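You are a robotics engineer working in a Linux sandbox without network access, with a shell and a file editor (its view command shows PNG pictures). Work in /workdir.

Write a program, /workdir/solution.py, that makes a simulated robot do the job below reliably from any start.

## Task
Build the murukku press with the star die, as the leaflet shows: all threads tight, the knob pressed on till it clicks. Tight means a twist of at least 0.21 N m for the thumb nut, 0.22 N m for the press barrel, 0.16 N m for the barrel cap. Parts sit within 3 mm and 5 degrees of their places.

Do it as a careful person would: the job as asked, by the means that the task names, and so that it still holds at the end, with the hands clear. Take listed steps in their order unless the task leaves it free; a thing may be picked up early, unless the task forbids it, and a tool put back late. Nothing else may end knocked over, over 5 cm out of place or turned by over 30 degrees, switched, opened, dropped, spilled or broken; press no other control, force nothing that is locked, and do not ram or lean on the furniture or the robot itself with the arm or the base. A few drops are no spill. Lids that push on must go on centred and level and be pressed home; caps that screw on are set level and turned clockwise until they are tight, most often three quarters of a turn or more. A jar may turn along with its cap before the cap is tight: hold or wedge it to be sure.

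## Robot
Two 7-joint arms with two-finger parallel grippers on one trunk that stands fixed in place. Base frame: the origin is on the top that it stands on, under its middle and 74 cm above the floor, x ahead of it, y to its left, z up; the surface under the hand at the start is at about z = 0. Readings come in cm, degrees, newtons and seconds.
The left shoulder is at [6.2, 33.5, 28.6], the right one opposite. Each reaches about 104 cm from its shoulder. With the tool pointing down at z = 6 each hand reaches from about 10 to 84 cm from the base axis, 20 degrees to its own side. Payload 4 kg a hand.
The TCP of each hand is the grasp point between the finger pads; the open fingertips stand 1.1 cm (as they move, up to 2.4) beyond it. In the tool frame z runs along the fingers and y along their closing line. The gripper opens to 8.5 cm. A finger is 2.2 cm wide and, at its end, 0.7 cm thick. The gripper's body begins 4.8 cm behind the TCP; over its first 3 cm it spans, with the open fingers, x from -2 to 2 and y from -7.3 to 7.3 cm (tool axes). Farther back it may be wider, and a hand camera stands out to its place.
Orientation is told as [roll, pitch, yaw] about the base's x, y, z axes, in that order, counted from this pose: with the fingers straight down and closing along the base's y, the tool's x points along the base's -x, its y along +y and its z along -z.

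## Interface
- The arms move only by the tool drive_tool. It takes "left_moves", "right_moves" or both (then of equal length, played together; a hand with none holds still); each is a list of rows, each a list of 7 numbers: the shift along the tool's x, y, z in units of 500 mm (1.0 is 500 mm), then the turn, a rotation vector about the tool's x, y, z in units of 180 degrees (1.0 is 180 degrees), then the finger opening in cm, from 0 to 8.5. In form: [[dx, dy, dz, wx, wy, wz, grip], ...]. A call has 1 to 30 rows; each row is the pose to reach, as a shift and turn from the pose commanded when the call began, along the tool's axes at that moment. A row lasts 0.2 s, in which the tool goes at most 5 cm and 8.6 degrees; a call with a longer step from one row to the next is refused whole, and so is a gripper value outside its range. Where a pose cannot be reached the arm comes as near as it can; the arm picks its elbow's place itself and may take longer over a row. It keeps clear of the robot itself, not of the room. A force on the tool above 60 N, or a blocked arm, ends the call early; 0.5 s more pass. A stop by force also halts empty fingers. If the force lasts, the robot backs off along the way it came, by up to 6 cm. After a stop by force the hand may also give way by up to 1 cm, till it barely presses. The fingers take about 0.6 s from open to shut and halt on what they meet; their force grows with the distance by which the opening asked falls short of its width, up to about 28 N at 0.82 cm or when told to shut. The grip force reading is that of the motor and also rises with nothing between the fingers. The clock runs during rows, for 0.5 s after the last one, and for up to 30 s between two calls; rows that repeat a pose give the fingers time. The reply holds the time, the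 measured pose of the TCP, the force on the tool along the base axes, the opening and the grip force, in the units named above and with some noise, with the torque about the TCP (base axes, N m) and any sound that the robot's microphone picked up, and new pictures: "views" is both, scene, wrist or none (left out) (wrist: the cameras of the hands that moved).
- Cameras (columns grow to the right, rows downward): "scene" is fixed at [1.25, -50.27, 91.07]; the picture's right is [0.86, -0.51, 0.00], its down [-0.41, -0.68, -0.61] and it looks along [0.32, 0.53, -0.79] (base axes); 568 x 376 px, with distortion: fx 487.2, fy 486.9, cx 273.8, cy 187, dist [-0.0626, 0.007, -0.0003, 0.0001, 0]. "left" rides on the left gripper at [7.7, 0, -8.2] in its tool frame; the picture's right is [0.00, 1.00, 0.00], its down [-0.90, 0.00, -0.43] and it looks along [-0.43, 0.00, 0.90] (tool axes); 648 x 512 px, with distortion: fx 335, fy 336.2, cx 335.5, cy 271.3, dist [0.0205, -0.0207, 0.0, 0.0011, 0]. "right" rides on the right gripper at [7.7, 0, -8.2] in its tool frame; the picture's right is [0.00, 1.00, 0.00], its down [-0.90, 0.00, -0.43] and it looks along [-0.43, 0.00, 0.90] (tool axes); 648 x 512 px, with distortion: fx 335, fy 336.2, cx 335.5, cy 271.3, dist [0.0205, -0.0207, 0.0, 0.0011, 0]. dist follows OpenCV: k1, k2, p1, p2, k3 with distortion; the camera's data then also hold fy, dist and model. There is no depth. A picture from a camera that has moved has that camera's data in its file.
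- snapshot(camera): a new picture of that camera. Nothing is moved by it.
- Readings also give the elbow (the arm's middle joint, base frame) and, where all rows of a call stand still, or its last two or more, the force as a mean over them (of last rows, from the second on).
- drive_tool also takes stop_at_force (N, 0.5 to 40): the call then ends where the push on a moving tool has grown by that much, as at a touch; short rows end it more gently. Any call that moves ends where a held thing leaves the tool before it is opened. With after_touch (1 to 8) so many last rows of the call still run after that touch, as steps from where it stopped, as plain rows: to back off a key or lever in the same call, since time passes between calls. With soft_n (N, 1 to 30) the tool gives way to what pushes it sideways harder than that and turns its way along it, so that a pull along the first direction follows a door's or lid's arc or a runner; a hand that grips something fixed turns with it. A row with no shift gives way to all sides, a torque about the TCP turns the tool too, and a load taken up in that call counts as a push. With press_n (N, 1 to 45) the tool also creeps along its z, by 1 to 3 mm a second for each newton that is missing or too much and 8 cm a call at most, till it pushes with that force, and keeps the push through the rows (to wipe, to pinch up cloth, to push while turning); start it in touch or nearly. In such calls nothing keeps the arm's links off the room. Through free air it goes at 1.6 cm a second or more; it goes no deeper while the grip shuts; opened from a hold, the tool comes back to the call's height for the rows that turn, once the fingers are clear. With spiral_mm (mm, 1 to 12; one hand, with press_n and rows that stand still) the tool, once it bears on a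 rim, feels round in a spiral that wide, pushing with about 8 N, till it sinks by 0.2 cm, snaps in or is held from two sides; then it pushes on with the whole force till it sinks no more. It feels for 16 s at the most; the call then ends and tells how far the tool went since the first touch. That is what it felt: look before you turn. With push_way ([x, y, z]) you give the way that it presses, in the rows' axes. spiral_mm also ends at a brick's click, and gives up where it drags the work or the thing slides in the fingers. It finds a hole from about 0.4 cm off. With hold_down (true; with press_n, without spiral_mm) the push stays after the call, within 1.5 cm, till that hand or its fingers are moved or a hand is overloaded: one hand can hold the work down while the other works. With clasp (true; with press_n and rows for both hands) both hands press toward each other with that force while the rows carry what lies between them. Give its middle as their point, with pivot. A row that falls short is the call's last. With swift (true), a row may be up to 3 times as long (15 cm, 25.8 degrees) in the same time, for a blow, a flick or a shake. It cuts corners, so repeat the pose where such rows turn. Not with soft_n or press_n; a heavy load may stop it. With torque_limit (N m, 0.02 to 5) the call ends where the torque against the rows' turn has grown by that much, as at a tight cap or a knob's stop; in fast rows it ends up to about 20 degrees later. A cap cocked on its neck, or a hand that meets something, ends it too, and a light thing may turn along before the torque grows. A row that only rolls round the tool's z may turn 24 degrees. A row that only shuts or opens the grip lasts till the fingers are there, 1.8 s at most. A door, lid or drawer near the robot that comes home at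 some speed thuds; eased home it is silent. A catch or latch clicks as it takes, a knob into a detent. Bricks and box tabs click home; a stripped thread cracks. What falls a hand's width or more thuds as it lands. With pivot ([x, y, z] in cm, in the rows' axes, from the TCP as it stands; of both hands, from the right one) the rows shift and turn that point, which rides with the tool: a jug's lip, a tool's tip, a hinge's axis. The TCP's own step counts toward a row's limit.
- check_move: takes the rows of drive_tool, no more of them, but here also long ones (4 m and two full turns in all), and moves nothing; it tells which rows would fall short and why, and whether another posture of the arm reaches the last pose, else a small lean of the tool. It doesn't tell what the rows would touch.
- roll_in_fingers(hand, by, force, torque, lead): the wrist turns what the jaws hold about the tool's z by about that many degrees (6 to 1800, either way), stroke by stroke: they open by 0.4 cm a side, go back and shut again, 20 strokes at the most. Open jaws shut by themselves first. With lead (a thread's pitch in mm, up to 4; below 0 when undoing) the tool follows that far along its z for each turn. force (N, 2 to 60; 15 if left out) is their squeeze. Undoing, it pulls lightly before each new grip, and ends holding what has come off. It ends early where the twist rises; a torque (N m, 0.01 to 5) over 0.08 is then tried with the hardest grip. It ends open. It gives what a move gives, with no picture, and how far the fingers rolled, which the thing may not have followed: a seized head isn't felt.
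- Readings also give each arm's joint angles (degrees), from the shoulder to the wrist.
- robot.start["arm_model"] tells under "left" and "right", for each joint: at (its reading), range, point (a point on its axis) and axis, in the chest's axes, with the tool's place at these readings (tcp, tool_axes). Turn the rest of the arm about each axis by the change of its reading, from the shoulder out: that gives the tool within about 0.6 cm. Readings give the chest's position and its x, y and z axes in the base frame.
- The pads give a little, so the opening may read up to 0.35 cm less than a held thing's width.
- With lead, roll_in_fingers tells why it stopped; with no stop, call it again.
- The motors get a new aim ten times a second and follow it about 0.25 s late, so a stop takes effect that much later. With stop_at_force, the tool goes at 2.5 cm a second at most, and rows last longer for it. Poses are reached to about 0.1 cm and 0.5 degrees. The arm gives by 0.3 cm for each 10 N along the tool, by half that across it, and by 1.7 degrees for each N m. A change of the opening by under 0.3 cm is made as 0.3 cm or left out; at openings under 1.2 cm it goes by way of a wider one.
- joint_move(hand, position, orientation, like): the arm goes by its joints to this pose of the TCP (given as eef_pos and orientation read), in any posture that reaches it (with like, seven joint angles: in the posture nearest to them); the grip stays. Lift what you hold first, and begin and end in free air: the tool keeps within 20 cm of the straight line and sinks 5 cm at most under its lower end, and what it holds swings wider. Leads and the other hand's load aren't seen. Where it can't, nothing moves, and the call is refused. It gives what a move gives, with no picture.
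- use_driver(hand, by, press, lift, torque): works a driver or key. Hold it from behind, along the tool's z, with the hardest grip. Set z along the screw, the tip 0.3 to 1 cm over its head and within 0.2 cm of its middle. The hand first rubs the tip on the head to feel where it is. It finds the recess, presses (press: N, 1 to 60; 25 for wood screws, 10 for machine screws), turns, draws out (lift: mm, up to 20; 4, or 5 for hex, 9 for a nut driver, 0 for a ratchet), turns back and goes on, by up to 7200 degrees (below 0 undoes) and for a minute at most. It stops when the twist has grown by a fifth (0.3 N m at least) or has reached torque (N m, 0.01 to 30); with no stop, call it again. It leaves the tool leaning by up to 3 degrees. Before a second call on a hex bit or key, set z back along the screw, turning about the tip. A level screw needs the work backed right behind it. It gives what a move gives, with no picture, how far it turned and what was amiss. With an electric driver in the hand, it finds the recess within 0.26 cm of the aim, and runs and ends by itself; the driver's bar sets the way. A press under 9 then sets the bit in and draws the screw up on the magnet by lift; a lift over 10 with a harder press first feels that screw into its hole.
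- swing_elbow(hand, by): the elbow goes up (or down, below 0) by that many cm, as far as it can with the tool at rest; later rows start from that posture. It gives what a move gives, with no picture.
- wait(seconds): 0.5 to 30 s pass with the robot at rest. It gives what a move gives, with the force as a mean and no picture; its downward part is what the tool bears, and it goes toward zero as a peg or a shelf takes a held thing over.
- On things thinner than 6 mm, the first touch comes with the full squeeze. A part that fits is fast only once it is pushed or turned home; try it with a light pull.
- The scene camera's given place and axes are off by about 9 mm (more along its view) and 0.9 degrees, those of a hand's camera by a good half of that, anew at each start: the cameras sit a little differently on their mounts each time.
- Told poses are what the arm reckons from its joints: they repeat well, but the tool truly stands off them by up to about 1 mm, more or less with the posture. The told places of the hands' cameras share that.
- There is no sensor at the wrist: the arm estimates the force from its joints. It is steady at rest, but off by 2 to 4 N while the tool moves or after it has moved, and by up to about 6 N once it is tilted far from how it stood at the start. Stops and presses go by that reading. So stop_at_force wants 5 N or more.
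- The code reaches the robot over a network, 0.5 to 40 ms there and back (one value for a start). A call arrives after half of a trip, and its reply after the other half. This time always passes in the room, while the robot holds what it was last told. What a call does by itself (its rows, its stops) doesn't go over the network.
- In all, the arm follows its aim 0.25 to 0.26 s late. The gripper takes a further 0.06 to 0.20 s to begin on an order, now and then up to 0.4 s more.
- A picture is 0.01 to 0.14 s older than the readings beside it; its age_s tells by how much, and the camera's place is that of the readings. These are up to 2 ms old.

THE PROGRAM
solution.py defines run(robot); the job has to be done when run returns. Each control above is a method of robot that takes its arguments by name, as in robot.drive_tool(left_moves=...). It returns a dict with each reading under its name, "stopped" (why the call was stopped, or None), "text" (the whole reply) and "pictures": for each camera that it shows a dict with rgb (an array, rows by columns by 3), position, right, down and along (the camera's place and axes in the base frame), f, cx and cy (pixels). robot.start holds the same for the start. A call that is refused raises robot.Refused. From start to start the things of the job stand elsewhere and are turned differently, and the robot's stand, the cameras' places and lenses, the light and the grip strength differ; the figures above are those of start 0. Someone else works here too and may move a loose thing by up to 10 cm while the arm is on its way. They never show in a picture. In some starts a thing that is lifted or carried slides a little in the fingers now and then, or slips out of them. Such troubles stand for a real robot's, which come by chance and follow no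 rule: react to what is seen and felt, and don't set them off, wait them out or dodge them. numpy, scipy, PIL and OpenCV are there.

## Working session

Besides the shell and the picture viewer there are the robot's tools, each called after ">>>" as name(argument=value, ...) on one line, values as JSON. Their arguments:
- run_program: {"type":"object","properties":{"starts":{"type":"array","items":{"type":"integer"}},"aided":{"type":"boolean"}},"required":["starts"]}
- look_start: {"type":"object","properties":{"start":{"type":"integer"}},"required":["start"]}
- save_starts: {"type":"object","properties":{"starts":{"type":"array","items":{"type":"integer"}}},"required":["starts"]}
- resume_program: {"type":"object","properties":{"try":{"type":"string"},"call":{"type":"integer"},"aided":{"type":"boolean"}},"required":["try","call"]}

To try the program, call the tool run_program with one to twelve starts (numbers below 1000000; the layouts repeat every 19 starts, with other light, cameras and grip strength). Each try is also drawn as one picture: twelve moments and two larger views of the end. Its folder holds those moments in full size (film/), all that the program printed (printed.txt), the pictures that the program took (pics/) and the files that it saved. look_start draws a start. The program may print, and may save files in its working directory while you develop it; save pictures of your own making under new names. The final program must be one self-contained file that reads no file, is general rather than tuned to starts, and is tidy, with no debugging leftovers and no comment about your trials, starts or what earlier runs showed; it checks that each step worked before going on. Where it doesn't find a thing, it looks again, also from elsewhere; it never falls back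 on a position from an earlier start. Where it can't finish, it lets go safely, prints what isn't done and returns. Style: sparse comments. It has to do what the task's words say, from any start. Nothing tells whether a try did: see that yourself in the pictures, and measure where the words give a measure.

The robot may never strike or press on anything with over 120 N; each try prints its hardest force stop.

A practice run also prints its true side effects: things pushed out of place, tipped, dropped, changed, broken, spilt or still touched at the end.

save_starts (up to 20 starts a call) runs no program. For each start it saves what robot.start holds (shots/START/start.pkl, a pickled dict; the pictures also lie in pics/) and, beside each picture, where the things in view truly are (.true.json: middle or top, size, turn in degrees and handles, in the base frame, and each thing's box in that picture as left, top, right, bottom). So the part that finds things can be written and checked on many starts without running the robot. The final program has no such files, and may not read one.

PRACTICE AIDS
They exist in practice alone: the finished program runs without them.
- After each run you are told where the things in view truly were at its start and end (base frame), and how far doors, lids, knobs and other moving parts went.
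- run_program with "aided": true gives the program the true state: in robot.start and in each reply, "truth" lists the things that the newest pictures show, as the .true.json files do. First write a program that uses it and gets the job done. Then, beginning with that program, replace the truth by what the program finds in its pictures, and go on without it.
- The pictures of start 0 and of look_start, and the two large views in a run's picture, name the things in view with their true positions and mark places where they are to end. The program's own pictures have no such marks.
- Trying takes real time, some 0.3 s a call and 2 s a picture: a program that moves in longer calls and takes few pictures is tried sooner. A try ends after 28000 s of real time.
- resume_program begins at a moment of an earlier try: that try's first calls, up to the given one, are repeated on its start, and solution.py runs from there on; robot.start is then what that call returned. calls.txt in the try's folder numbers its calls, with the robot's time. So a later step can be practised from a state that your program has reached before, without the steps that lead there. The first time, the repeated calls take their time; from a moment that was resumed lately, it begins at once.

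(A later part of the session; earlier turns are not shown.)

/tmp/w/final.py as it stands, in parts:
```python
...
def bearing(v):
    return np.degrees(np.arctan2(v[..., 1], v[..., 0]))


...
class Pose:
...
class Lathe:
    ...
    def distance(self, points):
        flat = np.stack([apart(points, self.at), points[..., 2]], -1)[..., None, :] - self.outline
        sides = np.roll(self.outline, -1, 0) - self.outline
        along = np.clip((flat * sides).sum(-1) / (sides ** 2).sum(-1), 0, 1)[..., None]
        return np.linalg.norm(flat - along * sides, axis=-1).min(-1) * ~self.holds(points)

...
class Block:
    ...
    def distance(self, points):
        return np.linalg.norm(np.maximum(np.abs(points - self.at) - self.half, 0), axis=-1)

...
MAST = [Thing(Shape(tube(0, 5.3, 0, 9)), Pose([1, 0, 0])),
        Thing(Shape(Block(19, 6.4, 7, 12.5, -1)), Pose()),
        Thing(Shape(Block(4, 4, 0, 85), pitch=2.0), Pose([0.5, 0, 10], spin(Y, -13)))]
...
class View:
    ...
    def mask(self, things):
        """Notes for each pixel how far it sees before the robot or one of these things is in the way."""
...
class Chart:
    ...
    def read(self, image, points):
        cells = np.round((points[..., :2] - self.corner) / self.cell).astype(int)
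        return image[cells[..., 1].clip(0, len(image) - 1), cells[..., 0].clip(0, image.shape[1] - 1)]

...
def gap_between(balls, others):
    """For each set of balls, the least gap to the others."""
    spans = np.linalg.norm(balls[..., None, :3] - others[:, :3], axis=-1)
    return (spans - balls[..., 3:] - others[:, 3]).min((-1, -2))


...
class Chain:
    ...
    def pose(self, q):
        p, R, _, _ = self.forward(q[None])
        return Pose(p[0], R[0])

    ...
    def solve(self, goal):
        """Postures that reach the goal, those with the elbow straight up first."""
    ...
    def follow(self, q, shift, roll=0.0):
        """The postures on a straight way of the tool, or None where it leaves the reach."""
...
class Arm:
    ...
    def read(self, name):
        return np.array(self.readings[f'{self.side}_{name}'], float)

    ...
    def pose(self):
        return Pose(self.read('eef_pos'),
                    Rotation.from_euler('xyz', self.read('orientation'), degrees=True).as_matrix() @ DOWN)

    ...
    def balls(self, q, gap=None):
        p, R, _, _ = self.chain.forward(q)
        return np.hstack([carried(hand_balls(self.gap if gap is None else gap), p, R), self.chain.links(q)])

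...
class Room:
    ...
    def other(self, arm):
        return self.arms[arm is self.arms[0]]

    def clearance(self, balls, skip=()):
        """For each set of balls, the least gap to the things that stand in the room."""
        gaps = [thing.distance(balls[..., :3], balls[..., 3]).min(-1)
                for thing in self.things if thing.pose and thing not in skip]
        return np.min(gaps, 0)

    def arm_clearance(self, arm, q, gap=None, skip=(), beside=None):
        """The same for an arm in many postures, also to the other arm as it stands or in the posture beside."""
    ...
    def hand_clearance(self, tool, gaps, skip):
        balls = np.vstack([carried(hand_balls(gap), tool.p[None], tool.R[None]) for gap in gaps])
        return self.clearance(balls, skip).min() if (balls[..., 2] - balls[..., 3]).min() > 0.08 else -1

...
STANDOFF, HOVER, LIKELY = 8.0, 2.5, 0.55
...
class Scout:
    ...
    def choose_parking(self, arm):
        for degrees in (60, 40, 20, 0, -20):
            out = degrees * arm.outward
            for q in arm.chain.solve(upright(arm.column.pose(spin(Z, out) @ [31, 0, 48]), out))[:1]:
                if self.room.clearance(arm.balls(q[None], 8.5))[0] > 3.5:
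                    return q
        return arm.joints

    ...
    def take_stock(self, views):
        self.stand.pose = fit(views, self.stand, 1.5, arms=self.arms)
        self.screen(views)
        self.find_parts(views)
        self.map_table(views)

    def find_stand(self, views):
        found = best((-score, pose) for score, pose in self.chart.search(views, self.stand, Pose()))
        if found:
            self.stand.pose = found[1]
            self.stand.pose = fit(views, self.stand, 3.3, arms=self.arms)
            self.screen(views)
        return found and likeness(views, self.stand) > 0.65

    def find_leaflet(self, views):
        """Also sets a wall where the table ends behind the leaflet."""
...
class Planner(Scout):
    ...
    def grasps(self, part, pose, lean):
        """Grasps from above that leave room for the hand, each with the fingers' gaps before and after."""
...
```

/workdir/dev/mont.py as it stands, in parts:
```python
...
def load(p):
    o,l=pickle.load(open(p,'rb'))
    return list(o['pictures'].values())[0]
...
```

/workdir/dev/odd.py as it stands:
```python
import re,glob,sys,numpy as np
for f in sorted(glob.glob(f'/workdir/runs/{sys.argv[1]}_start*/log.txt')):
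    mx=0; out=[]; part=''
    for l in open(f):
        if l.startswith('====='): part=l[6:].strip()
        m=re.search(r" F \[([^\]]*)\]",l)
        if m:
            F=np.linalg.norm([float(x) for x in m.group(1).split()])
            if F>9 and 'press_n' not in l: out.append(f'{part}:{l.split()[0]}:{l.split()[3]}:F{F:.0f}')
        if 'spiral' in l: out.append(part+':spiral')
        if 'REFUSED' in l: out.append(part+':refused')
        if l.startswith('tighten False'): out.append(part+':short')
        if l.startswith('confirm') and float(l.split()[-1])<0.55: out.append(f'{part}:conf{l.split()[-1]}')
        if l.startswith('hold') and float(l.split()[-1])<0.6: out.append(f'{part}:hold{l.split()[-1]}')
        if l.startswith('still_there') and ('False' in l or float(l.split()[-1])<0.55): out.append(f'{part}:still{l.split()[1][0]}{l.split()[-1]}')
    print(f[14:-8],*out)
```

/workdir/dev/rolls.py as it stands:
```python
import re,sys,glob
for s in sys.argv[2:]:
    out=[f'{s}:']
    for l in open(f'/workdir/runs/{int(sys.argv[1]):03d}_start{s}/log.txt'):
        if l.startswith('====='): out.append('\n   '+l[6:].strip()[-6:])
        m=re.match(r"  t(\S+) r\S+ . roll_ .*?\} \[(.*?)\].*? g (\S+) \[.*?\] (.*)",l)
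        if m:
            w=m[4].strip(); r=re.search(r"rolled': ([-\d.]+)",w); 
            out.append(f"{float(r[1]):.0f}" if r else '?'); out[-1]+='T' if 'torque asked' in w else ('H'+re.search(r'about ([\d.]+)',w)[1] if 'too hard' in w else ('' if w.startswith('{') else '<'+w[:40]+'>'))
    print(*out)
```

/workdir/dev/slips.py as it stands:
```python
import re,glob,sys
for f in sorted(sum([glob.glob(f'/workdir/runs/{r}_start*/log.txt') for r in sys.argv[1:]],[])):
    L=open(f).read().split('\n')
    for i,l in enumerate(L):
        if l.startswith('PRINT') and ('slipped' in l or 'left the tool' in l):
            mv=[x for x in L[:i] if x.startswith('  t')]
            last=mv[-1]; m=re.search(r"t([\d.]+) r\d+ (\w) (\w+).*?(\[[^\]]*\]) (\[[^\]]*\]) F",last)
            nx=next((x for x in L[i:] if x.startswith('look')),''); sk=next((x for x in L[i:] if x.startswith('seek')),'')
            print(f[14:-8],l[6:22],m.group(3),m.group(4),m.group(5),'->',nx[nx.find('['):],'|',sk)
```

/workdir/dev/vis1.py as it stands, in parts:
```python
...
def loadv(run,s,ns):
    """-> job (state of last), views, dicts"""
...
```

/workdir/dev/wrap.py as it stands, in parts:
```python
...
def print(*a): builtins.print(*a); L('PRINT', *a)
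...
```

```bash
cd /workdir; python3 dev/odd.py 017; python3 dev/slips.py 017; python3 dev/rolls.py 17 55 47 50 52; grep -n "=====\|PRINT" runs/017_start53/log.txt | tail -20
```

```text
017_start41
017_start45 yoke:stillFNone barrel:stillT0.54 barrel:refused
017_start46 barrel:refused
017_start47 plunger:conf0.41 cap:stillFNone barrel:hold0.51
017_start48
017_start49 yoke:stillF0.86 barrel:refused
017_start50
017_start51
017_start52
017_start53 cap:stillFNone
017_start54 barrel:refused cap:stillF0.9
017_start55 barrel:refused barrel:refused
017_start41 star die: it sli drive [53.73  7.94  8.39] [ -0.3   0.1 152.3] -> [([49.7, 2.6, 0.9], 16)] | seek True [49.9   2.61  0.83] 14 0.9
017_start50 barrel: stopped  joint [48.48 -9.02 17.24] [ 14.9  -5.4 -65.5] -> [([47.5, -1.1, 2.7], 96)] | seek True [47.52 -1.14  2.61] 83 0.91
017_start50 knob: stopped (r joint [29.85 -6.5  10.12] [ -0.4   0.1 119.7] -> [([29.0, -21.5, 1.9], 67)] | seek True [ 29.09 -21.36   1.9 ] 70 0.9
55: 
   yoke 
   mb nut 720 720 720 2T 2T 
   mb nut 720 720 682T 1T 
   ar die 
   barrel 720 353T 17T 
   lunger 
   cap 
   lunger 
   barrel -720 -720 -360<it has come off its thread and is still > 720 331T ?T 
   lunger 
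   cap 720 352T 1T 
   knob
47: 
   yoke 
   mb nut 720 720 684T 2T 
   mb nut 720 720 720 11T 2T 
   ar die 
   barrel 720 356T ?T 
   lunger 
   lunger 
   cap 
   lunger 
   barrel -720 -720 -680<it has come off its thread and is still > 720 360T ?T 
   lunger 
   cap 720 344T 2T 
   knob
50: 
   yoke 
   mb nut 720 720 720 11T 1T 
   mb nut 720 720 720 2T 200T 
   ar die 
   barrel 
   barrel 720 352T 1T 
   lunger 
   cap 
   lunger 
   barrel -720 -530<it has come off its thread and is still > 
   barrel 720 358T ?T 
   lunger 
   cap 720 340T 1T 
   knob 
   knob
52: 
   yoke 
   mb nut 720 720 684T 1T 
   mb nut 720 720 720 2T 1T 
   ar die 
   barrel 720 352T 1T 
   lunger 
   cap 720 340T 2T 
   knob
34:===== yoke
57:===== thumb nut
91:===== thumb nut
128:===== star die
151:===== barrel
201:===== plunger
229:===== cap
253:PRINT cap: no hand can get at it
254:===== cap
255:PRINT cap: no hand can get at it
256:===== cap
257:PRINT cap: no hand can get at it
258:===== cap
259:PRINT cap: no hand can get at it
260:===== cap
261:PRINT cap: no hand can get at it
262:===== cap
263:PRINT cap: no hand can get at it
264:PRINT Stopped: the cap could not be handled. Not fitted: cap, knob.
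```

View /workdir/runs/017_start53/film.png

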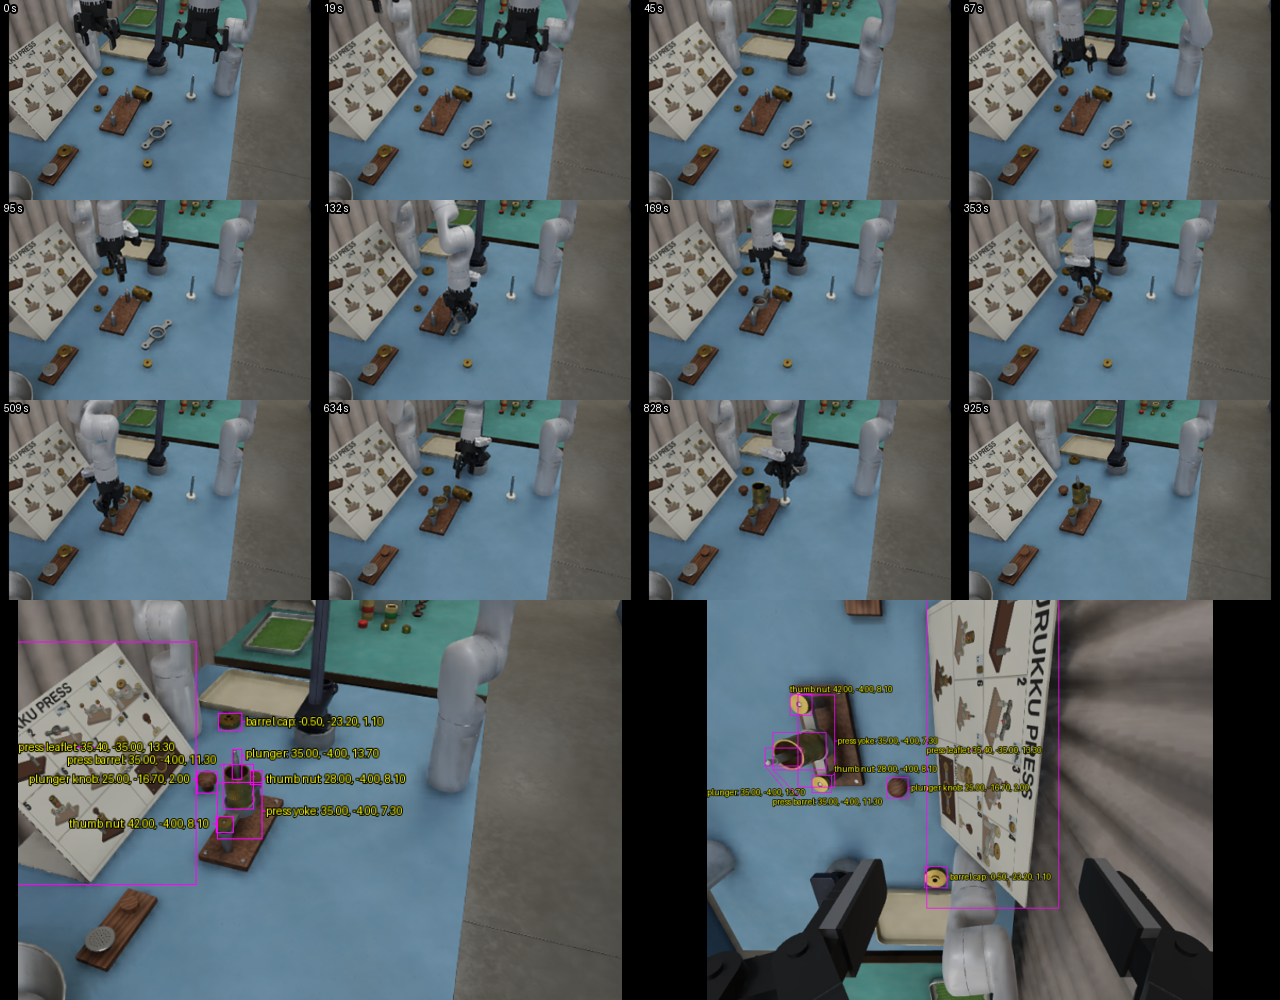

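```bash
cd /workdir; sed -n 229,270p runs/017_start53/log.txt | cut -c1-260; cat dev/fall_test.py; cat dev/plan_test.py; cat dev/mock.py
```

```text
===== cap
  t852.4 r1055 r joint  [ 40.98 -18.57  36.91] [ -0.1   0.  172.3] F [-1.1  0.5  0.6] g 8.53 [ 23   9   1  85   0  86 -30]  
  t854.7 r1056 r joint  [ 36.95 -32.97  47.96] [   0.1    0.  -180. ] F [-0.9  0.1 -0.4] g 8.53 [  9   1  10  74   0 105   0]  
  t858.5 r1059 l joint  [45.6  51.97 50.99] [ 12.2  -7.2 -92.1] F [ 0.3 -0.4  0. ] g 8.53 [-31  15   6  52 -15 106 -57]  
  t862.1 r1061 l joint  [61.06 29.32 53.05] [  2.7 -28.3 -65.5] F [ 2.5  0.8 -0.2] g 8.53 [ -10   30    3   31  -30  107 -115]  
  t864.6 r1063 l joint  [60.71  6.87 43.13] [ -0.5 -31.5 -78.4] F [2.7 0.5 0.9] g 8.53 [  12   31    3   50  -31   87 -113]  
  t866.3 r1064 l joint  [ 48.95 -12.06  31.79] [ -3.  -30.9 -90.5] F [2.6 0.3 0.9] g 8.53 [  35   32    4   68  -32   68 -111]  
  t868.2 r1066 l joint  [ 29.99 -21.55  20.15] [  -2.7  -27.  -103.6] F [ 1.6  0.8 -0.2] g 8.53 [  58   33    4   87  -34   48 -110]  
  t870.7 r1067 l joint  [ 10.8  -19.5    9.83] [   0.   -19.9 -118.9] F [ 1.7  0.4 -0.5] g 8.53 [  80   35    5  105  -35   30 -109]  
look 38 fetch [([9.2, -22.4, 1.1], 0)]
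still_there True [  9.15 -22.39   1.07] 0 0.85
  t873.5 r1071 l drive  [ 10.44 -20.11   7.91] [   0.   -19.9 -118.9] F [0.1 0.9 0.3] g 7.7 [  80   38    4  105  -36   27 -108]  
  t876.4 r1073 l drive {'stop_at_force': 10} [  9.46 -21.9    2.24] [  -0.1  -19.8 -118.9] F [1.5 1.1 0.4] g 7.7 [  79   46    0  103  -39   20 -105]  
look 39 pick [([-0.5, -23.2, 1.1], 0)]
still_there False None None None
  t879.3 r1075 l drive  [ 10.77 -19.45   9.83] [   0.   -19.9 -118.9] F [ 2.2  0.2 -0.1] g 7.7 [  81   35    6  105  -35   30 -109]  
  t880.3 r1076 l drive  [ 10.81 -19.54   9.8 ] [   0.   -19.9 -118.9] F [ 2.2  0.4 -0.2] g 8.53 [  81   35    6  105  -35   30 -109]  
  t883.3 r1078 l joint  [  9.17 -12.29  27.12] [  16.   -15.3 -137.2] F [2.5 0.4 0.7] g 8.53 [  84    8    0  109   -3   41 -128]  
look 40 peer [([-0.5, -23.2, 1.1], 0)]
  t887.4 r1082 l joint  [ 17.99 -17.37  26.99] [  -6.   -21.4 -134.1] F [ 1.   1.6 -0.7] g 8.53 [  62   28   -2   80  -23   71 -101]  
look 41 peer [([-0.5, -23.2, 1.1], 0)]
  t894.4 r1088 l joint  [ 17.98 -17.36  27.02] [ 21.2  -5.7 134. ] F [ 2.2  0.3 -1.1] g 8.53 [ 62  28  -3  80 -22  71 -12]  
look 42 peer [([-0.5, -23.2, 1.1], 0)]
seek True [ -0.56 -23.2    1.08] 0 0.86
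PRINT cap: no hand can get at it
===== cap
PRINT cap: no hand can get at it
===== cap
PRINT cap: no hand can get at it
===== cap
PRINT cap: no hand can get at it
===== cap
PRINT cap: no hand can get at it
===== cap
PRINT cap: no hand can get at it
PRINT Stopped: the cap could not be handled. Not fitted: cap, knob.
  t918.3 r1126 l joint  [40.28  0.23 32.66] [ 16.6  -3.2 158.2] F [ 2.  -0.5  0.1] g 8.53 [ 31  22  -2  78 -16  80  -9]  
  t920.4 r1127 l joint  [47.85 25.53 38.09] [  11.1   -1.2 -175.9] F [ 0.6 -0.9 -0.2] g 8.53 [  1  15  -2  77 -11  88  -6]  
  t922.4 r1129 l joint  [39.74 48.34 43.2 ] [   5.5    0.  -148.7] F [ 0.7  0.3 -0.1] g 8.53 [-28   8   2  76  -6  97  -2]  
  t924.5 r1130 l joint  [21.45 59.84 48.03] [   0.     0.1 -120.3] F [ 0.7 -0.2 -0.6] g 8.53 [-52   0   9  74   0 105   1]  
src=open('/workdir/dev/plan_test.py').read().split("def one(a)")[0]; exec(src)
import copy
def case(a):
    n,k,seed=a; t0=time.time(); r=M2(G,n); j=J(r); j.n=n; j.seed=seed*100+n; j.notes=[]
    j.survey()
    for st in j.steps[:k]: st.part.pose=st.seat(st.home); j.press.append(st.part)
    st=j.steps[k]; p=st.part; rng=np.random.default_rng([n,k,seed]); home=p.middle
    for _ in range(999):
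        f=0 if rng.random()<.65 else rng.random()
        at=(home+(j.stand.pose.p-home)*f+rng.normal(0,4.5,3))*[1,1,0]
        i=rng.integers(p is j.die,len(p.rests))
        if p is j.yoke and rng.random()<.7: i=0
        pose=Pose(at,spin(Z,rng.uniform(0,360)))@p.rests[i]; c=pose(p.shape.cloud)
        foot=Pose(j.leaflet.pose.p,spin(Z,bearing(j.leaflet.pose.R[:,0]))).local(at)
        if j.room.clearance(np.c_[c,c[:,0]*0][None],[p])[0]>0 and all(apart(c,a.column.pose.p).min()>5 for a in j.arms) and not (foot[0]>0 and abs(foot[1])<21): p.pose=pose; break
    j.at=p.middle.round(1),round(p.pose.tilt),round(bearing(pose.R[:,0])),'stand',j.stand.pose.local(p.middle)[:2].round(1)
    try: Job.mount(j,st); [j.park(a) for a in j.arms]; ok=True
    except (Trouble,SystemError) as e: print(a,p.name,'FAILED',e,*j.at,*j.notes,flush=True); ok=False
    return k,ok
J.why=lambda *a: print('no route')
if __name__=='__main__':
    with Pool(2) as P: R=P.map(case,eval(sys.argv[1]),1)
    print([(k,sum(not o for kk,o in R if kk==k),sum(kk==k for kk,o in R)) for k in range(8)])
import sys,glob,json,time; sys.path.insert(0,'/workdir/dev'); from mock import Mock
exec(''.join(open(f).read() for f in sorted(glob.glob('/workdir/src/[a-f]_*.py'))))
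from multiprocessing import Pool
G=globals(); np.set_printoptions(precision=1,suppress=True,linewidth=200)
ST={1:(29,20),2:(39,20),8:(29,-10),9:(29,20),10:(34,-15),15:(35,-4),16:(24,10),17:(24,5),18:(35,-4),7:(39,-10)}
NAMES={'press yoke':'yoke','thumb nut':'thumb nut','star die':'star die','press barrel':'barrel','plunger':'plunger','barrel cap':'cap','plunger knob':'knob'}
def truth(n):
    d={}
    for f in glob.glob(f'/workdir/shots/{n}/pics/*.true.json'):
        for t in json.load(open(f))['things']: d[t['name'],round(t['centre'][0]),round(t['centre'][1])]=t
    return list(d.values())
class M2(Mock):
    cut=0
    def drive_tool(s,**k):
        key='left_moves' if k.get('left_moves') else 'right_moves'; cut=k.get('stop_at_force')==7 and s.cut
        if cut: k[key]=(np.array(k[key])*([1-cut/(50*np.linalg.norm(k[key][-1][:3]))]*3+[1]*4)).tolist()
        o=Mock.drive_tool(s,**k); o['stopped']='force' if cut else None; h='left' if k.get('left_moves') else 'right'
        if s.gap[h]==0: s.gap[h]=s.width; o=s.reply()
        if k.get('press_n'): o['heard']='snap'
        return o
    def roll_in_fingers(s,hand,**k): s.t+=20; s.gap[hand]=s.width if k['by']<0 else 7; return s.reply('torque asked',**{'fingers rolled':900})
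class V: tool=None
class J(Job):
    def look(s,arm): v=V(); v.arm=arm; v.tool=arm.pose; s.robot.t+=.5; return v
    def screen(s,v): pass
    def find_stand(s,v): s.stand.pose=Pose([*ST.get(s.n,(39,-10)),0],spin(Z,0 if s.n in(15,18) else 90)); return True
    def find_leaflet(s,v):
        t=[t for t in truth(s.n) if 'leaf' in t['name']][0]; R=spin(Z,t['yaw']+90); foot=Pose(np.array(t['centre'])*[1,1,0]-R[:,0]*9.6,R)
        s.leaflet.pose=foot@Pose(Z*.2,spin(Y,-61)); back=foot@Pose(X*LEAFLET_DEPTH,spin(Y,-100)); s.back=b=spin(Z,-90 if s.n in(15,18) else 0)
        s.room.things+=[Thing(LEAFLET,back+back.R[:,0]*-3.4),Thing(WALL,Pose(s.stand.pose.p+b[:,0]*41,b))]; return True
    def find_parts(s,v):
        rng=np.random.default_rng(s.seed)
        for t in truth(s.n):
            P=Pose(np.array(t['centre'])*[1,1,0]+rng.normal(0,[.15,.15,0]),spin(Z,t['yaw']))
            if t['name'] in NAMES:
                p=[p for p in s.parts if p.name==NAMES[t['name']] and not p.pose][0]
                p.pose=(P if p.name in('yoke','barrel') else Pose(P.p))@p.rests[0]
            if t['name']=='die rest': s.rest.pose=P
        if s.rest.pose.local(s.die.pose.p)[0]>0: s.rest.pose=s.rest.pose@Pose(R=spin(Z,180))
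        s.rng=rng
    def mount(s,step):
        p=step.part
        if s.seed>=100 and not s.setbacks:  # fallen anywhere between its place and the stand
            for _ in range(99):
                at=(p.middle+(s.stand.pose.p-p.middle)*s.rng.random()+s.rng.normal(0,5,3))*[1,1,0]
                pose=Pose(at,spin(Z,s.rng.uniform(0,360)))@p.rests[s.rng.integers(p is s.die,len(p.rests))]
                if s.room.clearance(np.c_[pose(p.shape.cloud),p.shape.cloud[:,0]*0][None],[p])[0]>0 and all(apart(at,a.column.pose.p)>9 for a in s.arms): p.pose=pose; break
        s.at=p.middle,p.pose.tilt; s.robot.width=p.width
        Job.mount(s,step)
    def map_table(s,v):
        L=Pose(s.stand.pose.p,s.back).local(s.chart.points); x,y=L[...,0],L[...,1]
        bad=(x<-40)|(x>41)|(abs(y)>65)|(np.hypot(x-16,y-50)<12)|((abs(x-16)<15)&(abs(y+50)<10))
        s.room.things.append(Clutter(s.chart,bad)); s.elbow_room=s.chart.gaps(bad); s.inland=s.chart.gaps((x<-37)|(x>38)|(abs(y)>62))
    def still_there(s,*a): return True
    def check_hold(s,*a): return 1
    def why(s,arm,a,b):
        q=np.linspace(a,b,30); balls=arm.balls(q); o={}
        for k,t in enumerate(s.room.things):
            if t.pose:
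                d=t.distance(balls[...,:3],balls[...,3]).min(-1)
                if d.min()<2.5: o[t.name or k]=d[[0,d.argmin(),-1]].round(1).tolist(),int(d.argmin())
        print('   why',arm.side,a,b,arm.chain.pose(a).p,arm.chain.pose(b).p,o,s.room.arm_clearance(arm,q)[::3],'other',s.room.other(arm).pose.p)
    def travel(s,arm,q,goal=None):
        try: Job.travel(s,arm,q,goal)
        except NoWay: s.notes.append('NOWAY'); raise
    def put_down(s,arm,t):
        p=arm.load; Job.put_down(s,arm,t); s.notes.append(f'->{p.middle[:2].round()}')
        if len(s.notes)>30: raise SystemError
    def hand_over(s,arm):
        t0=time.time(); a=Job.hand_over(s,arm); s.notes.append(f'H{(a.pose@a.hold).p.round()}{time.time()-t0:.0f}s'); return a
    wrong=True
    def lower(s,arm,step):
        s.robot.cut=step.lead and step.stop-step.home
        if step.part.name=='cap' and s.wrong: s.robot.cut=0; s.wrong=False; s.expected=True
        try: return Job.lower(s,arm,step)
        finally: s.robot.cut=0
    def set_aside(s,step): s.robot.width=step.part.width; Job.set_aside(s,step)
    expected=False
    def free_hands(s):
        if not s.expected: raise SystemError(s.at)
        s.expected=False; Job.free_hands(s)
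    def pick(s,arm,part,grasp,op):
        s.robot.width=part.width; tool=part.pose@grasp
        if part.pose.tilt>45 or angle(tool.axis,-Z)>5: s.notes.append(f"{part.name[-4:]}{part.pose.tilt:.0f}:{arm.side[0]}{angle(tool.axis,-Z):.0f}/c{s.room.hand_clearance(tool,[op],[part]):.1f}"+(f"/j3={arm.joints[2]:.0f}" if abs(arm.joints[2])>15 else ''))
        return Job.pick(s,arm,part,grasp,op)
fit=lambda views,thing,*a,**k: thing.pose
likeness=lambda *a: 1
_sw=Arm.swing; HIGH={}
def swing(arm,q,goal=None):
    if arm.load:
        qs=np.linspace(arm.joints,q,8); z=np.array([(arm.chain.pose(x)@arm.hold)(arm.load.shape.cloud)[:,2].min() for x in qs]); dt=np.abs(q-arm.joints).max()/20+.7
        HIGH.setdefault(arm.load.name,[]).append((dt,dt*(z>7.5).mean()))
    _sw(arm,q,goal)
Arm.swing=swing
def one(a):
    HIGH.clear()
    n=a%100; t0=time.time(); r=M2(G,n); j=J(r); j.n=n; j.seed=a; j.notes=[]
    try: j.build()
    except (Trouble,SystemError) as e: print(a,'FAILED',e)
    print(a,round(r.t),r.n,f'{time.time()-t0:.0f}s',*j.notes,'|',*(f'{k[-3:]} {np.sum(v,0)[1]:.0f}/{np.sum(v,0)[0]:.0f}' for k,v in HIGH.items()),flush=True)
if __name__=='__main__':
    with Pool(2) as P: P.map(one,list(eval(sys.argv[1])),1)
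import pickle, numpy as np
from scipy.spatial.transform import Rotation
class Mock:
    class Refused(Exception): pass
    def __init__(s,G,n):
        s.G=G; s.start=pickle.load(open(f'/workdir/shots/{n}/start.pkl','rb')); s.t=0; s.n=0
        s.C={h:G['Chain'](s.start['arm_model'][h],np.array(s.start['chest position'])) for h in('left','right')}
        s.q={h:np.array(s.start[h+'_joint angles'],float) for h in s.C}; s.gap={h:8.5 for h in s.C}; s.log=[]
        s.cmd={h:s.C[h].pose(s.q[h]) for h in s.C}
        s.start.update(s.reply())
    def reply(s,stopped=None,**k):
        o=dict(t=round(s.t,1),stopped=stopped,text='',**k); s.n+=1
        for h in s.C:
            P=s.C[h].pose(s.q[h]); o[h+'_eef_pos']=P.p; o[h+'_orientation']=Rotation.from_matrix(P.R@s.G['DOWN']).as_euler('xyz',degrees=True)
            o[h+'_joint angles']=s.q[h].copy(); o[h+'_finger_gap']=s.gap[h]; o[h+'_force']=[0,0,0]; o[h+'_finger_force']=0
        return o
    def joint_move(s,hand,position,orientation,like):
        P=s.G['Pose'](position,Rotation.from_euler('xyz',orientation,degrees=True).as_matrix()@s.G['DOWN'])
        q,ok=s.C[hand].converge(np.array([like]),P,30); assert ok[0]
        s.t+=.7+np.abs(q[0]-s.q[hand]).max()/20; s.q[hand]=q[0]; s.cmd[hand]=P; return s.reply()
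    def drive_tool(s,left_moves=None,right_moves=None,**k):
        h='left' if left_moves else 'right'; rows=np.array(left_moves or right_moves); assert len(rows)<=30
        d=np.diff(np.vstack([np.zeros(7),rows]),axis=0); assert np.linalg.norm(d[:,:3],axis=1).max()<=.1 and np.linalg.norm(d[:,3:6],axis=1).max()*180<=8.6
        c=s.cmd[h]
        for r in rows:
            P=c@s.G['Pose'](r[:3]*50,s.G['turn'](r[3:6]*180)); q,ok=s.C[h].converge(s.q[h][None],P,10)
            if not ok[0] or s.C[h].slack(q[0])<0: print('MOCK: fell short',h,P.p,q)
            s.q[h]=q[0]; s.cmd[h]=P; s.t+=.2; s.gap[h]=r[6]
        s.t+=.5; return s.reply()
    def wait(s,seconds): s.t+=seconds; return s.reply()
    def snapshot(s,camera): return dict(pictures={camera:s.start['pictures'][camera]})
```

```bash
cd /workdir; export OMP_NUM_THREADS=1 OPENBLAS_NUM_THREADS=1; grep -n "^look" runs/017_start53/log.txt | head -14 | cut -c1-40; cat > dev/room.py <<'EOF'
exec(open('/workdir/dev/vis1.py').read())
def room_of(run,s,n):
    """job with the room as surveyed, in the state of look n"""
    L=[l.split() for l in open(f'/workdir/runs/{run:03d}_start{s}/log.txt').read().split('\nsurvey')[0].split('\n') if l.startswith('look')]
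    j,vs,ds=loadv(run,s,[int(l[1]) for l in L])
    for t in (j.stand,j.leaflet,j.rest,*j.parts): t.pose=None
    first=[v for v,l in zip(vs,L) if l[2]=='sweep']
    for v in vs: v.mask(MAST)
    j.find_stand(first); j.find_leaflet(first)
    for a in j.arms: a.parking=j.choose_parking(a)
    j.take_stock(vs)
    d=pickle.load(open(f'/workdir/runs/{run:03d}_start{s}/v{n:03d}.pkl','rb')); j.readings.update(d['rd'])
    for t,p in zip((j.stand,j.leaflet,j.rest,*j.parts),d['things']): t.pose=p and Pose(*p)
    j.press=[j.stand]+[j.parts[k] for k in d['press']]
    for a in j.arms: a.aim=a.pose
    return j
EOF
cat > /tmp/w/t.py <<'EOF'
exec(open('/workdir/dev/room.py').read())
j=room_of(17,53,42); st=j.steps[6]; p=st.part; p.pose=Pose([-0.56,-23.2,0])
print([ (type(t).__name__,t.name,t.pose and t.pose.p) for t in j.room.things])
cl=j.room.things[-1]; im=np.dstack([(cl.gaps==0)*255,(j.elbow_room>0)*120,0*cl.gaps]).astype(np.uint8)
c=((p.pose.p[:2]-j.chart.corner)/.5).astype(int); cv2.circle(im,tuple(c.tolist()),6,(0,0,255),1)
cv2.imwrite('my/a.jpg',cv2.resize(im.transpose(1,0,2)[::-1,::-1],None,fx=3,fy=3,interpolation=cv2.INTER_NEAREST))
for lean in (0,20,40):
  for grasp,gaps in j.grasps(p,p.pose,lean):
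    tool=p.pose@grasp; out=[]
    for arm in j.arms:
        qs=arm.chain.solve(tool)
        for q in qs[:3]:
            ways=[arm.chain.follow(q,sh) for sh in (-tool.axis*STANDOFF,Z*4)]
            if any(w is None for w in ways): out.append((arm.side[0],'follow')); continue
            P=np.vstack(ways); balls=arm.balls(P,gaps[0]); balls[...,3]+=balls[...,3]>4.1
            d={t.name or k:round(t.distance(balls[...,:3],balls[...,3]).min(),1) for k,t in enumerate(j.room.things) if t.pose and t is not p}
            out.append((arm.side[0],q[2].round(),round(j.room.arm_clearance(arm,P,gaps[0],[p],j.room.other(arm).parking).min(),1),{k:float(v) for k,v in d.items() if v<.3}))
    print(lean,round(bearing(-tool.axis)),round(bearing(tool.R[:,0])),out)
EOF
python3 /tmp/w/t.py 2>&1 | sed 's/np.float64//g' | cut -c1-260
```

```text
3:look 1 sweep []
5:look 2 sweep []
7:look 3 sweep []
10:look 4 sweep []
12:look 5 sweep []
14:look 6 sweep []
17:look 7 survey []
19:look 8 survey []
21:look 9 survey []
28:look 10 survey []
30:look 11 survey []
32:look 12 survey []
36:look 13 fetch [([40.6, 12.6, 1.1], 0)
40:look 14 pick [([40.6, 12.6, 1.1], 0)]
[('Thing', '', array([1., 0., 0.])), ('Thing', '', array([0., 0., 0.])), ('Thing', '', array([ 0.5,  0. , 10. ])), ('Thing', '', array([35.  , -4.  , -0.01])), ('Thing', '', array([ 63.23, -14.67,  -0.01])), ('Thing', '', array([ 35.25, -25.35,   0.25])), ('Pa
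0 -180 180 [('l', (0.0), (-0.8), {}), ('l', (-30.0), (-0.8), {}), ('l', (30.0), (-6.1), {2: -6.1})]
0 -180 -165 [('l', (0.0), (-1.1), {}), ('l', (-30.0), (-1.1), {}), ('l', (30.0), (-6.1), {2: -6.1})]
0 -180 -150 [('l', (0.0), (-1.5), {}), ('l', (-30.0), (-1.5), {}), ('l', (30.0), (-6.1), {2: -6.1})]
0 -180 -30 [('l', (0.0), (-3.3), {}), ('l', (-30.0), (-3.3), {}), ('l', (30.0), (-6.1), {2: -6.1})]
0 -180 -15 [('l', (0.0), (-2.8), {}), ('l', (-30.0), (-2.8), {}), ('l', (30.0), (-6.1), {2: -6.1})]
0 -180 0 [('l', (0.0), (-1.7), {}), ('l', (-30.0), (-1.7), {}), ('l', (30.0), (-6.1), {2: -6.1})]
0 -180 15 [('l', (0.0), (-1.1), {}), ('l', (-30.0), (-1.1), {}), ('l', (30.0), (-6.1), {2: -6.1})]
0 -180 30 [('l', (0.0), (-1.5), {}), ('l', (-30.0), (-1.5), {}), ('l', (30.0), (-6.1), {2: -6.1})]
0 -180 150 [('l', (0.0), (-0.8), {}), ('l', (-30.0), (-0.8), {}), ('l', (30.0), (-6.1), {2: -6.1})]
0 -180 165 [('l', (0.0), (-0.8), {}), ('l', (-30.0), (-0.8), {}), ('l', (30.0), (-6.1), {2: -6.1})]
20 -45 -45 [('l', (0.0), (-10.2), {}), ('l', (-30.0), (-10.2), {}), ('l', (30.0), (-10.2), {2: -1.0})]
20 -30 -30 [('l', (0.0), (-7.2), {}), ('l', (-30.0), (-7.2), {}), ('l', (30.0), (-7.2), {2: -0.6})]
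20 -15 -15 [('l', (0.0), (-4.4), {}), ('l', (-30.0), (-4.4), {}), ('l', (30.0), (-4.4), {2: -0.3})]
20 0 0 [('l', (0.0), (-3.0), {}), ('l', (-30.0), (-3.0), {}), ('l', (30.0), (-3.0), {2: -0.1})]
20 15 15 [('l', (0.0), (-2.1), {}), ('l', (-30.0), (-2.1), {}), ('l', (30.0), (-2.1), {2: -0.3})]
20 30 30 [('l', (0.0), (-1.2), {}), ('l', (-30.0), (-1.2), {}), ('l', (30.0), (-1.2), {2: -0.8})]
20 45 45 [('l', (0.0), (-0.1), {}), ('l', (-30.0), (-0.1), {}), ('l', (30.0), (-1.7), {2: -1.7})]
20 0 180 [('l', (0.0), (-3.0), {}), ('l', (-30.0), (-3.0), {}), ('l', (30.0), (-3.0), {2: -0.1})]
20 15 -165 [('l', (0.0), (-2.1), {}), ('l', (-30.0), (-2.1), {}), ('l', (30.0), (-2.1), {2: -0.3})]
20 30 -150 [('l', (0.0), (-1.2), {}), ('l', (-30.0), (-1.2), {}), ('l', (30.0), (-1.2), {2: -0.8})]
20 45 -135 [('l', (0.0), (-0.1), {}), ('l', (-30.0), (-0.1), {}), ('l', (30.0), (-1.7), {2: -1.7})]
20 -45 135 [('l', (0.0), (-10.2), {}), ('l', (-30.0), (-10.3), {}), ('l', (30.0), (-10.2), {2: -1.0})]
20 -30 150 [('l', (0.0), (-7.2), {}), ('l', (-30.0), (-7.2), {}), ('l', (30.0), (-7.2), {2: -0.6})]
20 -15 165 [('l', (0.0), (-4.4), {}), ('l', (-30.0), (-4.4), {}), ('l', (30.0), (-4.4), {2: -0.3})]
```

```bash
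cd /workdir; export OMP_NUM_THREADS=1 OPENBLAS_NUM_THREADS=1; cat > /tmp/w/t.py <<'EOF'
exec(open('/workdir/dev/room.py').read())
j=room_of(17,53,42); st=j.steps[6]; p=st.part; p.pose=Pose([-0.56,-23.2,0])
L,R=j.arms; print(R.parking, R.chain.shoulder, R.chain.points, R.chain.low,R.chain.high)
for lean in (0,10,20,30,40):
  for az in range(0,360,15):
    grasp=p.grasp(az,lean); tool=p.pose@grasp; gaps=(7.7,5.72)
    hc=j.room.hand_clearance(tool,gaps,[p]); things=j.room.things; j.room.things=things[:-1]; hc2=j.room.hand_clearance(tool,gaps,[p]); j.room.things=things
    for arm in j.arms:
        other=j.room.other(arm)
        for q in arm.chain.solve(tool)[:2]:
            ways=[arm.chain.follow(q,sh) for sh in (-tool.axis*STANDOFF,Z*4)]
            if any(w is None for w in ways): continue
            P=np.vstack(ways); balls=arm.balls(P,gaps[0]); balls[...,3]+=balls[...,3]>4.1
            stout=balls[:,balls[0,:,3]>1.4]; theirs=other.balls(other.parking[None])[0]; hand=balls[:,:-10]
            j.room.things=things[:-1]
            T=[j.room.clearance(balls,[p]).min(),gap_between(stout,theirs[theirs[:,3]>.9]).min()-1.5,other.column.distance(balls[...,:3],balls[...,3]).min()-.7,arm.column.distance(hand[...,:3],hand[...,3]).min()-.7]
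            j.room.things=things
            if min(T)>-1: print(lean,az,arm.side[0],q[2].round(),round(hc,1),round(hc2,1),np.round(T,1))
EOF
python3 /tmp/w/t.py 2>&1 | sed 's/np.float64//g' | cut -c1-200
```

```text
[ -0.27   0.92   0.    73.79   0.   105.3    0.26] [  5.99 -33.01  28.58] [[  5.99 -33.01  15.75]
 [  5.99 -33.55  28.58]
 [  5.99 -34.18  49.62]
 [  5.98 -33.54  70.66]
 [  5.99 -32.91  91.51]
 [  5.99 -32.88 102.1 ]
 [  5.98 -32.87 118.85]] [-175. -126. -175.    2. -175. -117. -175.] [175. 126. 175. 145. 175. 117. 175.]
0 0 l 0.0 0.8 4.2 [ 3.  -0.8 -0.2 29.5]
0 0 l -30.0 0.8 4.2 [ 4.  -0.8 -0.2 29.5]
0 240 l 0.0 -1.5 4.0 [ 3.  -0.8 -0.7 27.1]
0 255 l -30.0 -2.0 4.3 [ 4.  -0.8 -0.2 26.4]
0 270 l -30.0 -2.0 4.8 [ 4.1 -0.8 -0.2 26.4]
0 285 l 0.0 -2.0 4.2 [ 3.  -0.8 -0.4 27. ]
0 285 l -30.0 -2.0 4.2 [ 4.  -0.8 -0.4 27. ]
0 300 l 0.0 -1.5 4.3 [ 3.  -0.8 -0.7 27.8]
0 300 l -30.0 -1.5 4.3 [ 4.  -0.8 -0.7 27.8]
0 315 l 0.0 -1.0 4.0 [ 3.  -0.8 -0.6 28.4]
0 315 l -30.0 -1.0 4.0 [ 4.  -0.8 -0.6 28.4]
0 330 l 0.0 0.6 4.1 [ 3.  -0.8 -0.2 29.4]
0 330 l -30.0 0.6 4.1 [ 4.1 -0.8 -0.2 29.4]
0 345 l 0.0 0.8 4.5 [ 3.  -0.8 -0.2 29.5]
0 345 l -30.0 0.8 4.5 [ 4.1 -0.8 -0.2 29.5]
10 45 l 0.0 0.0 4.2 [ 4.   1.5 -0.9 28.8]
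10 45 l -30.0 0.0 4.2 [ 4.   1.5 -0.9 28.8]
10 60 l 0.0 -1.0 4.4 [ 4.   2.6 -0.5 27.8]
10 60 l -30.0 -1.0 4.4 [ 4.   2.6 -0.5 27.8]
10 75 l 0.0 -2.0 4.0 [ 3.2  3.5 -0.8 27.2]
10 75 l -30.0 -2.0 4.0 [ 4.   3.5 -0.8 27.2]
10 90 l 0.0 -2.0 4.0 [ 2.1  4.2 -0.8 27.2]
10 90 l -30.0 -2.0 4.0 [ 4.   4.2 -0.8 27.2]
10 165 l 0.0 -0.0 4.4 [-0.6  3.8 -0.8 29.2]
10 165 l -30.0 -0.0 4.4 [ 4.   3.8 -0.8 29.2]
10 180 l 0.0 -0.0 4.2 [-0.6  3.  -0.7 29.8]
10 180 l -30.0 -0.0 4.2 [ 4.2  2.9 -0.7 29.8]
10 195 l 0.0 -0.0 4.1 [-0.4  1.9 -0.4 30.5]
10 195 l -30.0 -0.0 4.1 [ 4.1  1.9 -0.4 30.5]
20 45 l 0.0 -1 -1 [ 4.   5.2 -0.4 25.3]
20 45 l -30.0 -1 -1 [ 4.   5.2 -0.4 25.3]
20 60 l 0.0 -1 -1 [ 4.   6.1  0.8 23.7]
20 60 l -30.0 -1 -1 [ 4.   6.1  0.8 23.7]
20 75 l 0.0 -1 -1 [ 2.8  6.9  1.3 22.8]
20 75 l -30.0 -1 -1 [ 4.   6.9  1.3 22.8]
20 90 l 0.0 -1 -1 [ 0.5  7.7  0.4 22.7]
20 90 l -30.0 -1 -1 [ 2.2  7.7  0.4 22.7]
20 105 l -30.0 -1 -1 [ 0.2  8.3 -0.2 23.6]
20 120 l -30.0 -1 -1 [-0.   8.9 -0.5 25.1]
20 135 l -30.0 -1 -1 [-0.5  8.5 -0.4 26.9]
20 150 l -30.0 -1 -1 [ 0.2  7.9  0.1 27.7]
20 165 l -30.0 -1 -1 [ 0.8  7.2  0.9 28.9]
20 180 l -30.0 -1 -1 [ 1.7  6.4  1.2 30.1]
20 195 l -30.0 -1 -1 [ 2.2  5.4  0.2 31.2]
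20 210 l -30.0 -1 -1 [ 2.3  3.2 -0.9 32.2]
30 45 l 0.0 -1 -1 [ 4.   8.1  0.1 21.4]
30 45 l -30.0 -1 -1 [ 4.   8.1  0.1 21.4]
30 60 l 0.0 -1 -1 [ 4.   9.1  1.4 18.6]
30 60 l 0.0 -1 -1 [ 4.   9.1  1.4 18.6]
30 75 l 0.0 -1 -1 [ 1.5  9.8  2.1 17.1]
30 75 l -30.0 -1 -1 [ 1.5  9.8  2.1 17.1]
30 135 r 30.0 -1 -1 [ 4.  33.9 24.   1.8]
30 150 r 30.0 -1 -1 [ 4.  39.1 26.8  2. ]
30 165 r -30.0 -1 -1 [-0.6 31.4 28.9  2.3]
30 180 l -30.0 -1 -1 [-0.9  9.3  1.7 30.4]
40 30 l 0.0 -1 -1 [ 4.   9.1 -0.9 22.9]
40 30 l -30.0 -1 -1 [ 4.   9.1 -0.9 22.9]
40 45 l 0.0 -1 -1 [ 4.  10.2  0.6 17.9]
40 45 l 0.0 -1 -1 [ 4.  10.2  0.6 17.9]
40 45 r -60.0 -1 -1 [ 4.  27.4 16.7  0.6]
40 60 l 0.0 -1 -1 [ 4.  11.4  1.5 13.9]
40 60 l 0.0 -1 -1 [ 4.  11.4  1.5 13.9]
40 60 r -30.0 -1 -1 [ 4.  22.1 11.8  1.5]
40 60 r 30.0 -1 -1 [-0.4 21.4 11.8  1.5]
40 75 l 0.0 -1 -1 [-0.2 12.4  2.2 11.7]
40 75 l -30.0 -1 -1 [-0.2 12.4  2.2 11.7]
40 75 r -30.0 -1 -1 [-0.2 18.9  8.9  2.2]
40 120 r 30.0 -1 -1 [-0.3 26.4 16.1  3.4]
40 135 r 30.0 -1 -1 [ 4.  32.6 21.7  3.4]
40 150 r 30.0 -1 -1 [ 4.  39.3 26.2  3.7]
40 180 r -30.0 -1 -1 [ 2.8 35.7 30.8  1.8]
40 195 r -30.0 -1 -1 [ 4.1 40.7 32.   1.2]
```

View /workdir/my/a.jpg

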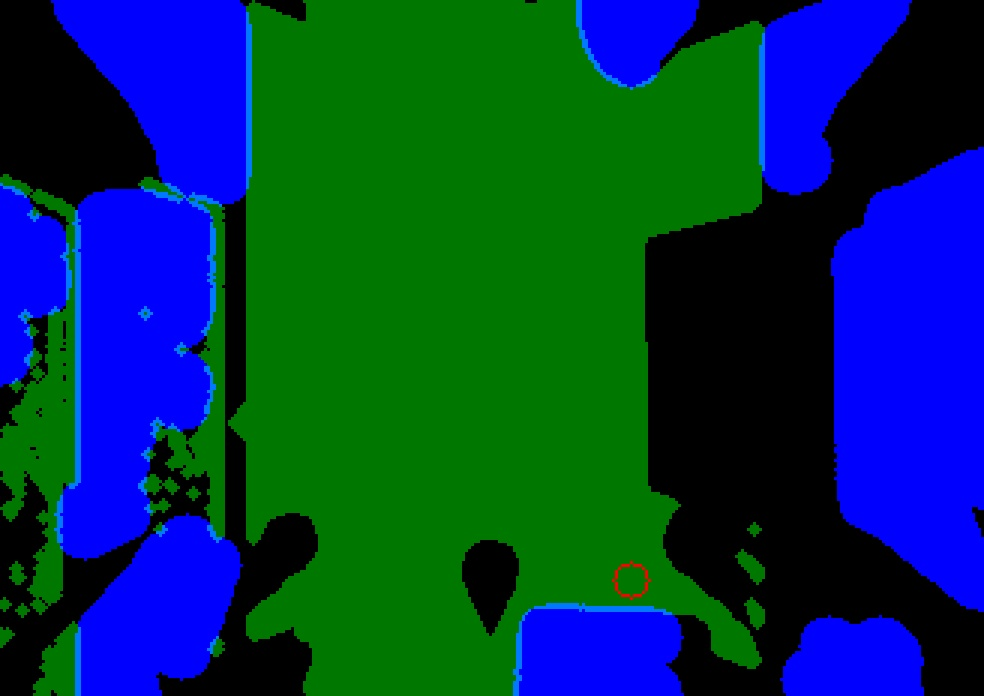

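```bash
cd /workdir; export OMP_NUM_THREADS=1 OPENBLAS_NUM_THREADS=1; cat > /tmp/w/t.py <<'EOF'
import glob,re,ast,numpy as np,pickle,json
for f in sorted(glob.glob('/workdir/runs/01[0-7]_start*/log.txt')):
    last={}; part=''
    for l in open(f):
        if l.startswith('====='): part=l[6:].strip(); prev=None
        m=re.match(r"look (\d+) (fetch|pick|peer) (\[.*\])",l)
        if l.startswith('PRINT') or l.startswith('hold'): prev=None; part=''
        if m and part:
            T=ast.literal_eval(m[3])
            if len(T)==1 and 'nut' not in part:
                c=np.array(T[0][0])
                if prev is not None and np.linalg.norm(c-prev)>.5: print(f[14:-8],part,m[2],prev,c,round(np.linalg.norm(c-prev),1),T[0][1])
                prev=c
seen={}
for f in glob.glob('/workdir/shots/*/pics/*.true.json'):
    for t in json.load(open(f))['things']:
        if t['name'] in('murukku tray','dough basin'): seen[t['name'],f.split('/')[3]]=t
for k,t in sorted(seen.items()): print(k,t['centre'],t['size'],t['yaw'])
EOF
python3 /tmp/w/t.py
```

```text
Traceback (most recent call last):
  File "/tmp/w/t.py", line 12, in <module>
    if prev is not None and np.linalg.norm(c-prev)>.5: print(f[14:-8],part,m[2],prev,c,round(np.linalg.norm(c-prev),1),T[0][1])
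                                           ~^~~~~
numpy._core._exceptions._UFuncNoLoopError: ufunc 'subtract' did not contain a loop with signature matching types (dtype('<U8'), dtype('<U8')) -> None
```

```bash
cd /workdir; export OMP_NUM_THREADS=1 OPENBLAS_NUM_THREADS=1; sed -i 's/01\[0-7\]_start/01[5-7]_start/' /tmp/w/t.py; python3 /tmp/w/t.py
```

```text
015_start55 yoke pick [ 5.1 14.4  1.1] [ 9.6 11.   1. ] 5.6 0
016_start44 yoke pick [24.1 12.3  1.1] [16.4  8.3  1. ] 8.7 0
017_start45 yoke pick [30.2 21.2  1.1] [24.  14.9  1.1] 8.8 0
017_start47 cap pick [25.   0.5  1.1] [32.6 -5.7  1.1] 9.8 0
017_start49 yoke pick [23.3 18.3  1.1] [17.4 22.5  1.1] 7.2 0
017_start53 cap pick [  9.2 -22.4   1.1] [ -0.5 -23.2   1.1] 9.7 0
('dough basin', '1') [45.0, 70.0, 4.1] [22.0, 22.0, 8.1] -90.0
('dough basin', '10') [50.0, 35.0, 4.1] [22.0, 22.0, 8.1] -90.0
('dough basin', '11') [55.0, 40.0, 4.1] [22.0, 22.0, 8.1] -90.0
('dough basin', '12') [55.0, 40.0, 4.1] [22.0, 22.0, 8.1] -90.0
('dough basin', '13') [55.0, 40.0, 4.1] [22.0, 22.0, 8.1] -90.0
('dough basin', '16') [40.0, 60.0, 4.1] [22.0, 22.0, 8.1] -90.0
('dough basin', '18') [85.0, -20.0, 4.1] [22.0, 22.0, 8.1] 180.0
('dough basin', '2') [55.0, 70.0, 4.1] [22.0, 22.0, 8.1] -90.0
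('dough basin', '4') [55.0, 40.0, 4.1] [22.0, 22.0, 8.1] -90.0
('dough basin', '5') [55.0, 40.0, 4.1] [22.0, 22.0, 8.1] -90.0
('dough basin', '7') [55.0, 40.0, 4.1] [22.0, 22.0, 8.1] -90.0
('dough basin', '8') [45.0, 40.0, 4.1] [22.0, 22.0, 8.1] -90.0
('dough basin', '9') [45.0, 70.0, 4.1] [22.0, 22.0, 8.1] -90.0
('murukku tray', '0') [55.0, -60.0, 1.1] [30.0, 20.0, 2.2] -2.0
('murukku tray', '10') [50.0, -65.0, 1.1] [30.0, 20.0, 2.2] -2.0
('murukku tray', '11') [55.0, -60.0, 1.1] [30.0, 20.0, 2.2] -2.0
('murukku tray', '8') [45.0, -60.0, 1.1] [30.0, 20.0, 2.2] -2.0
```

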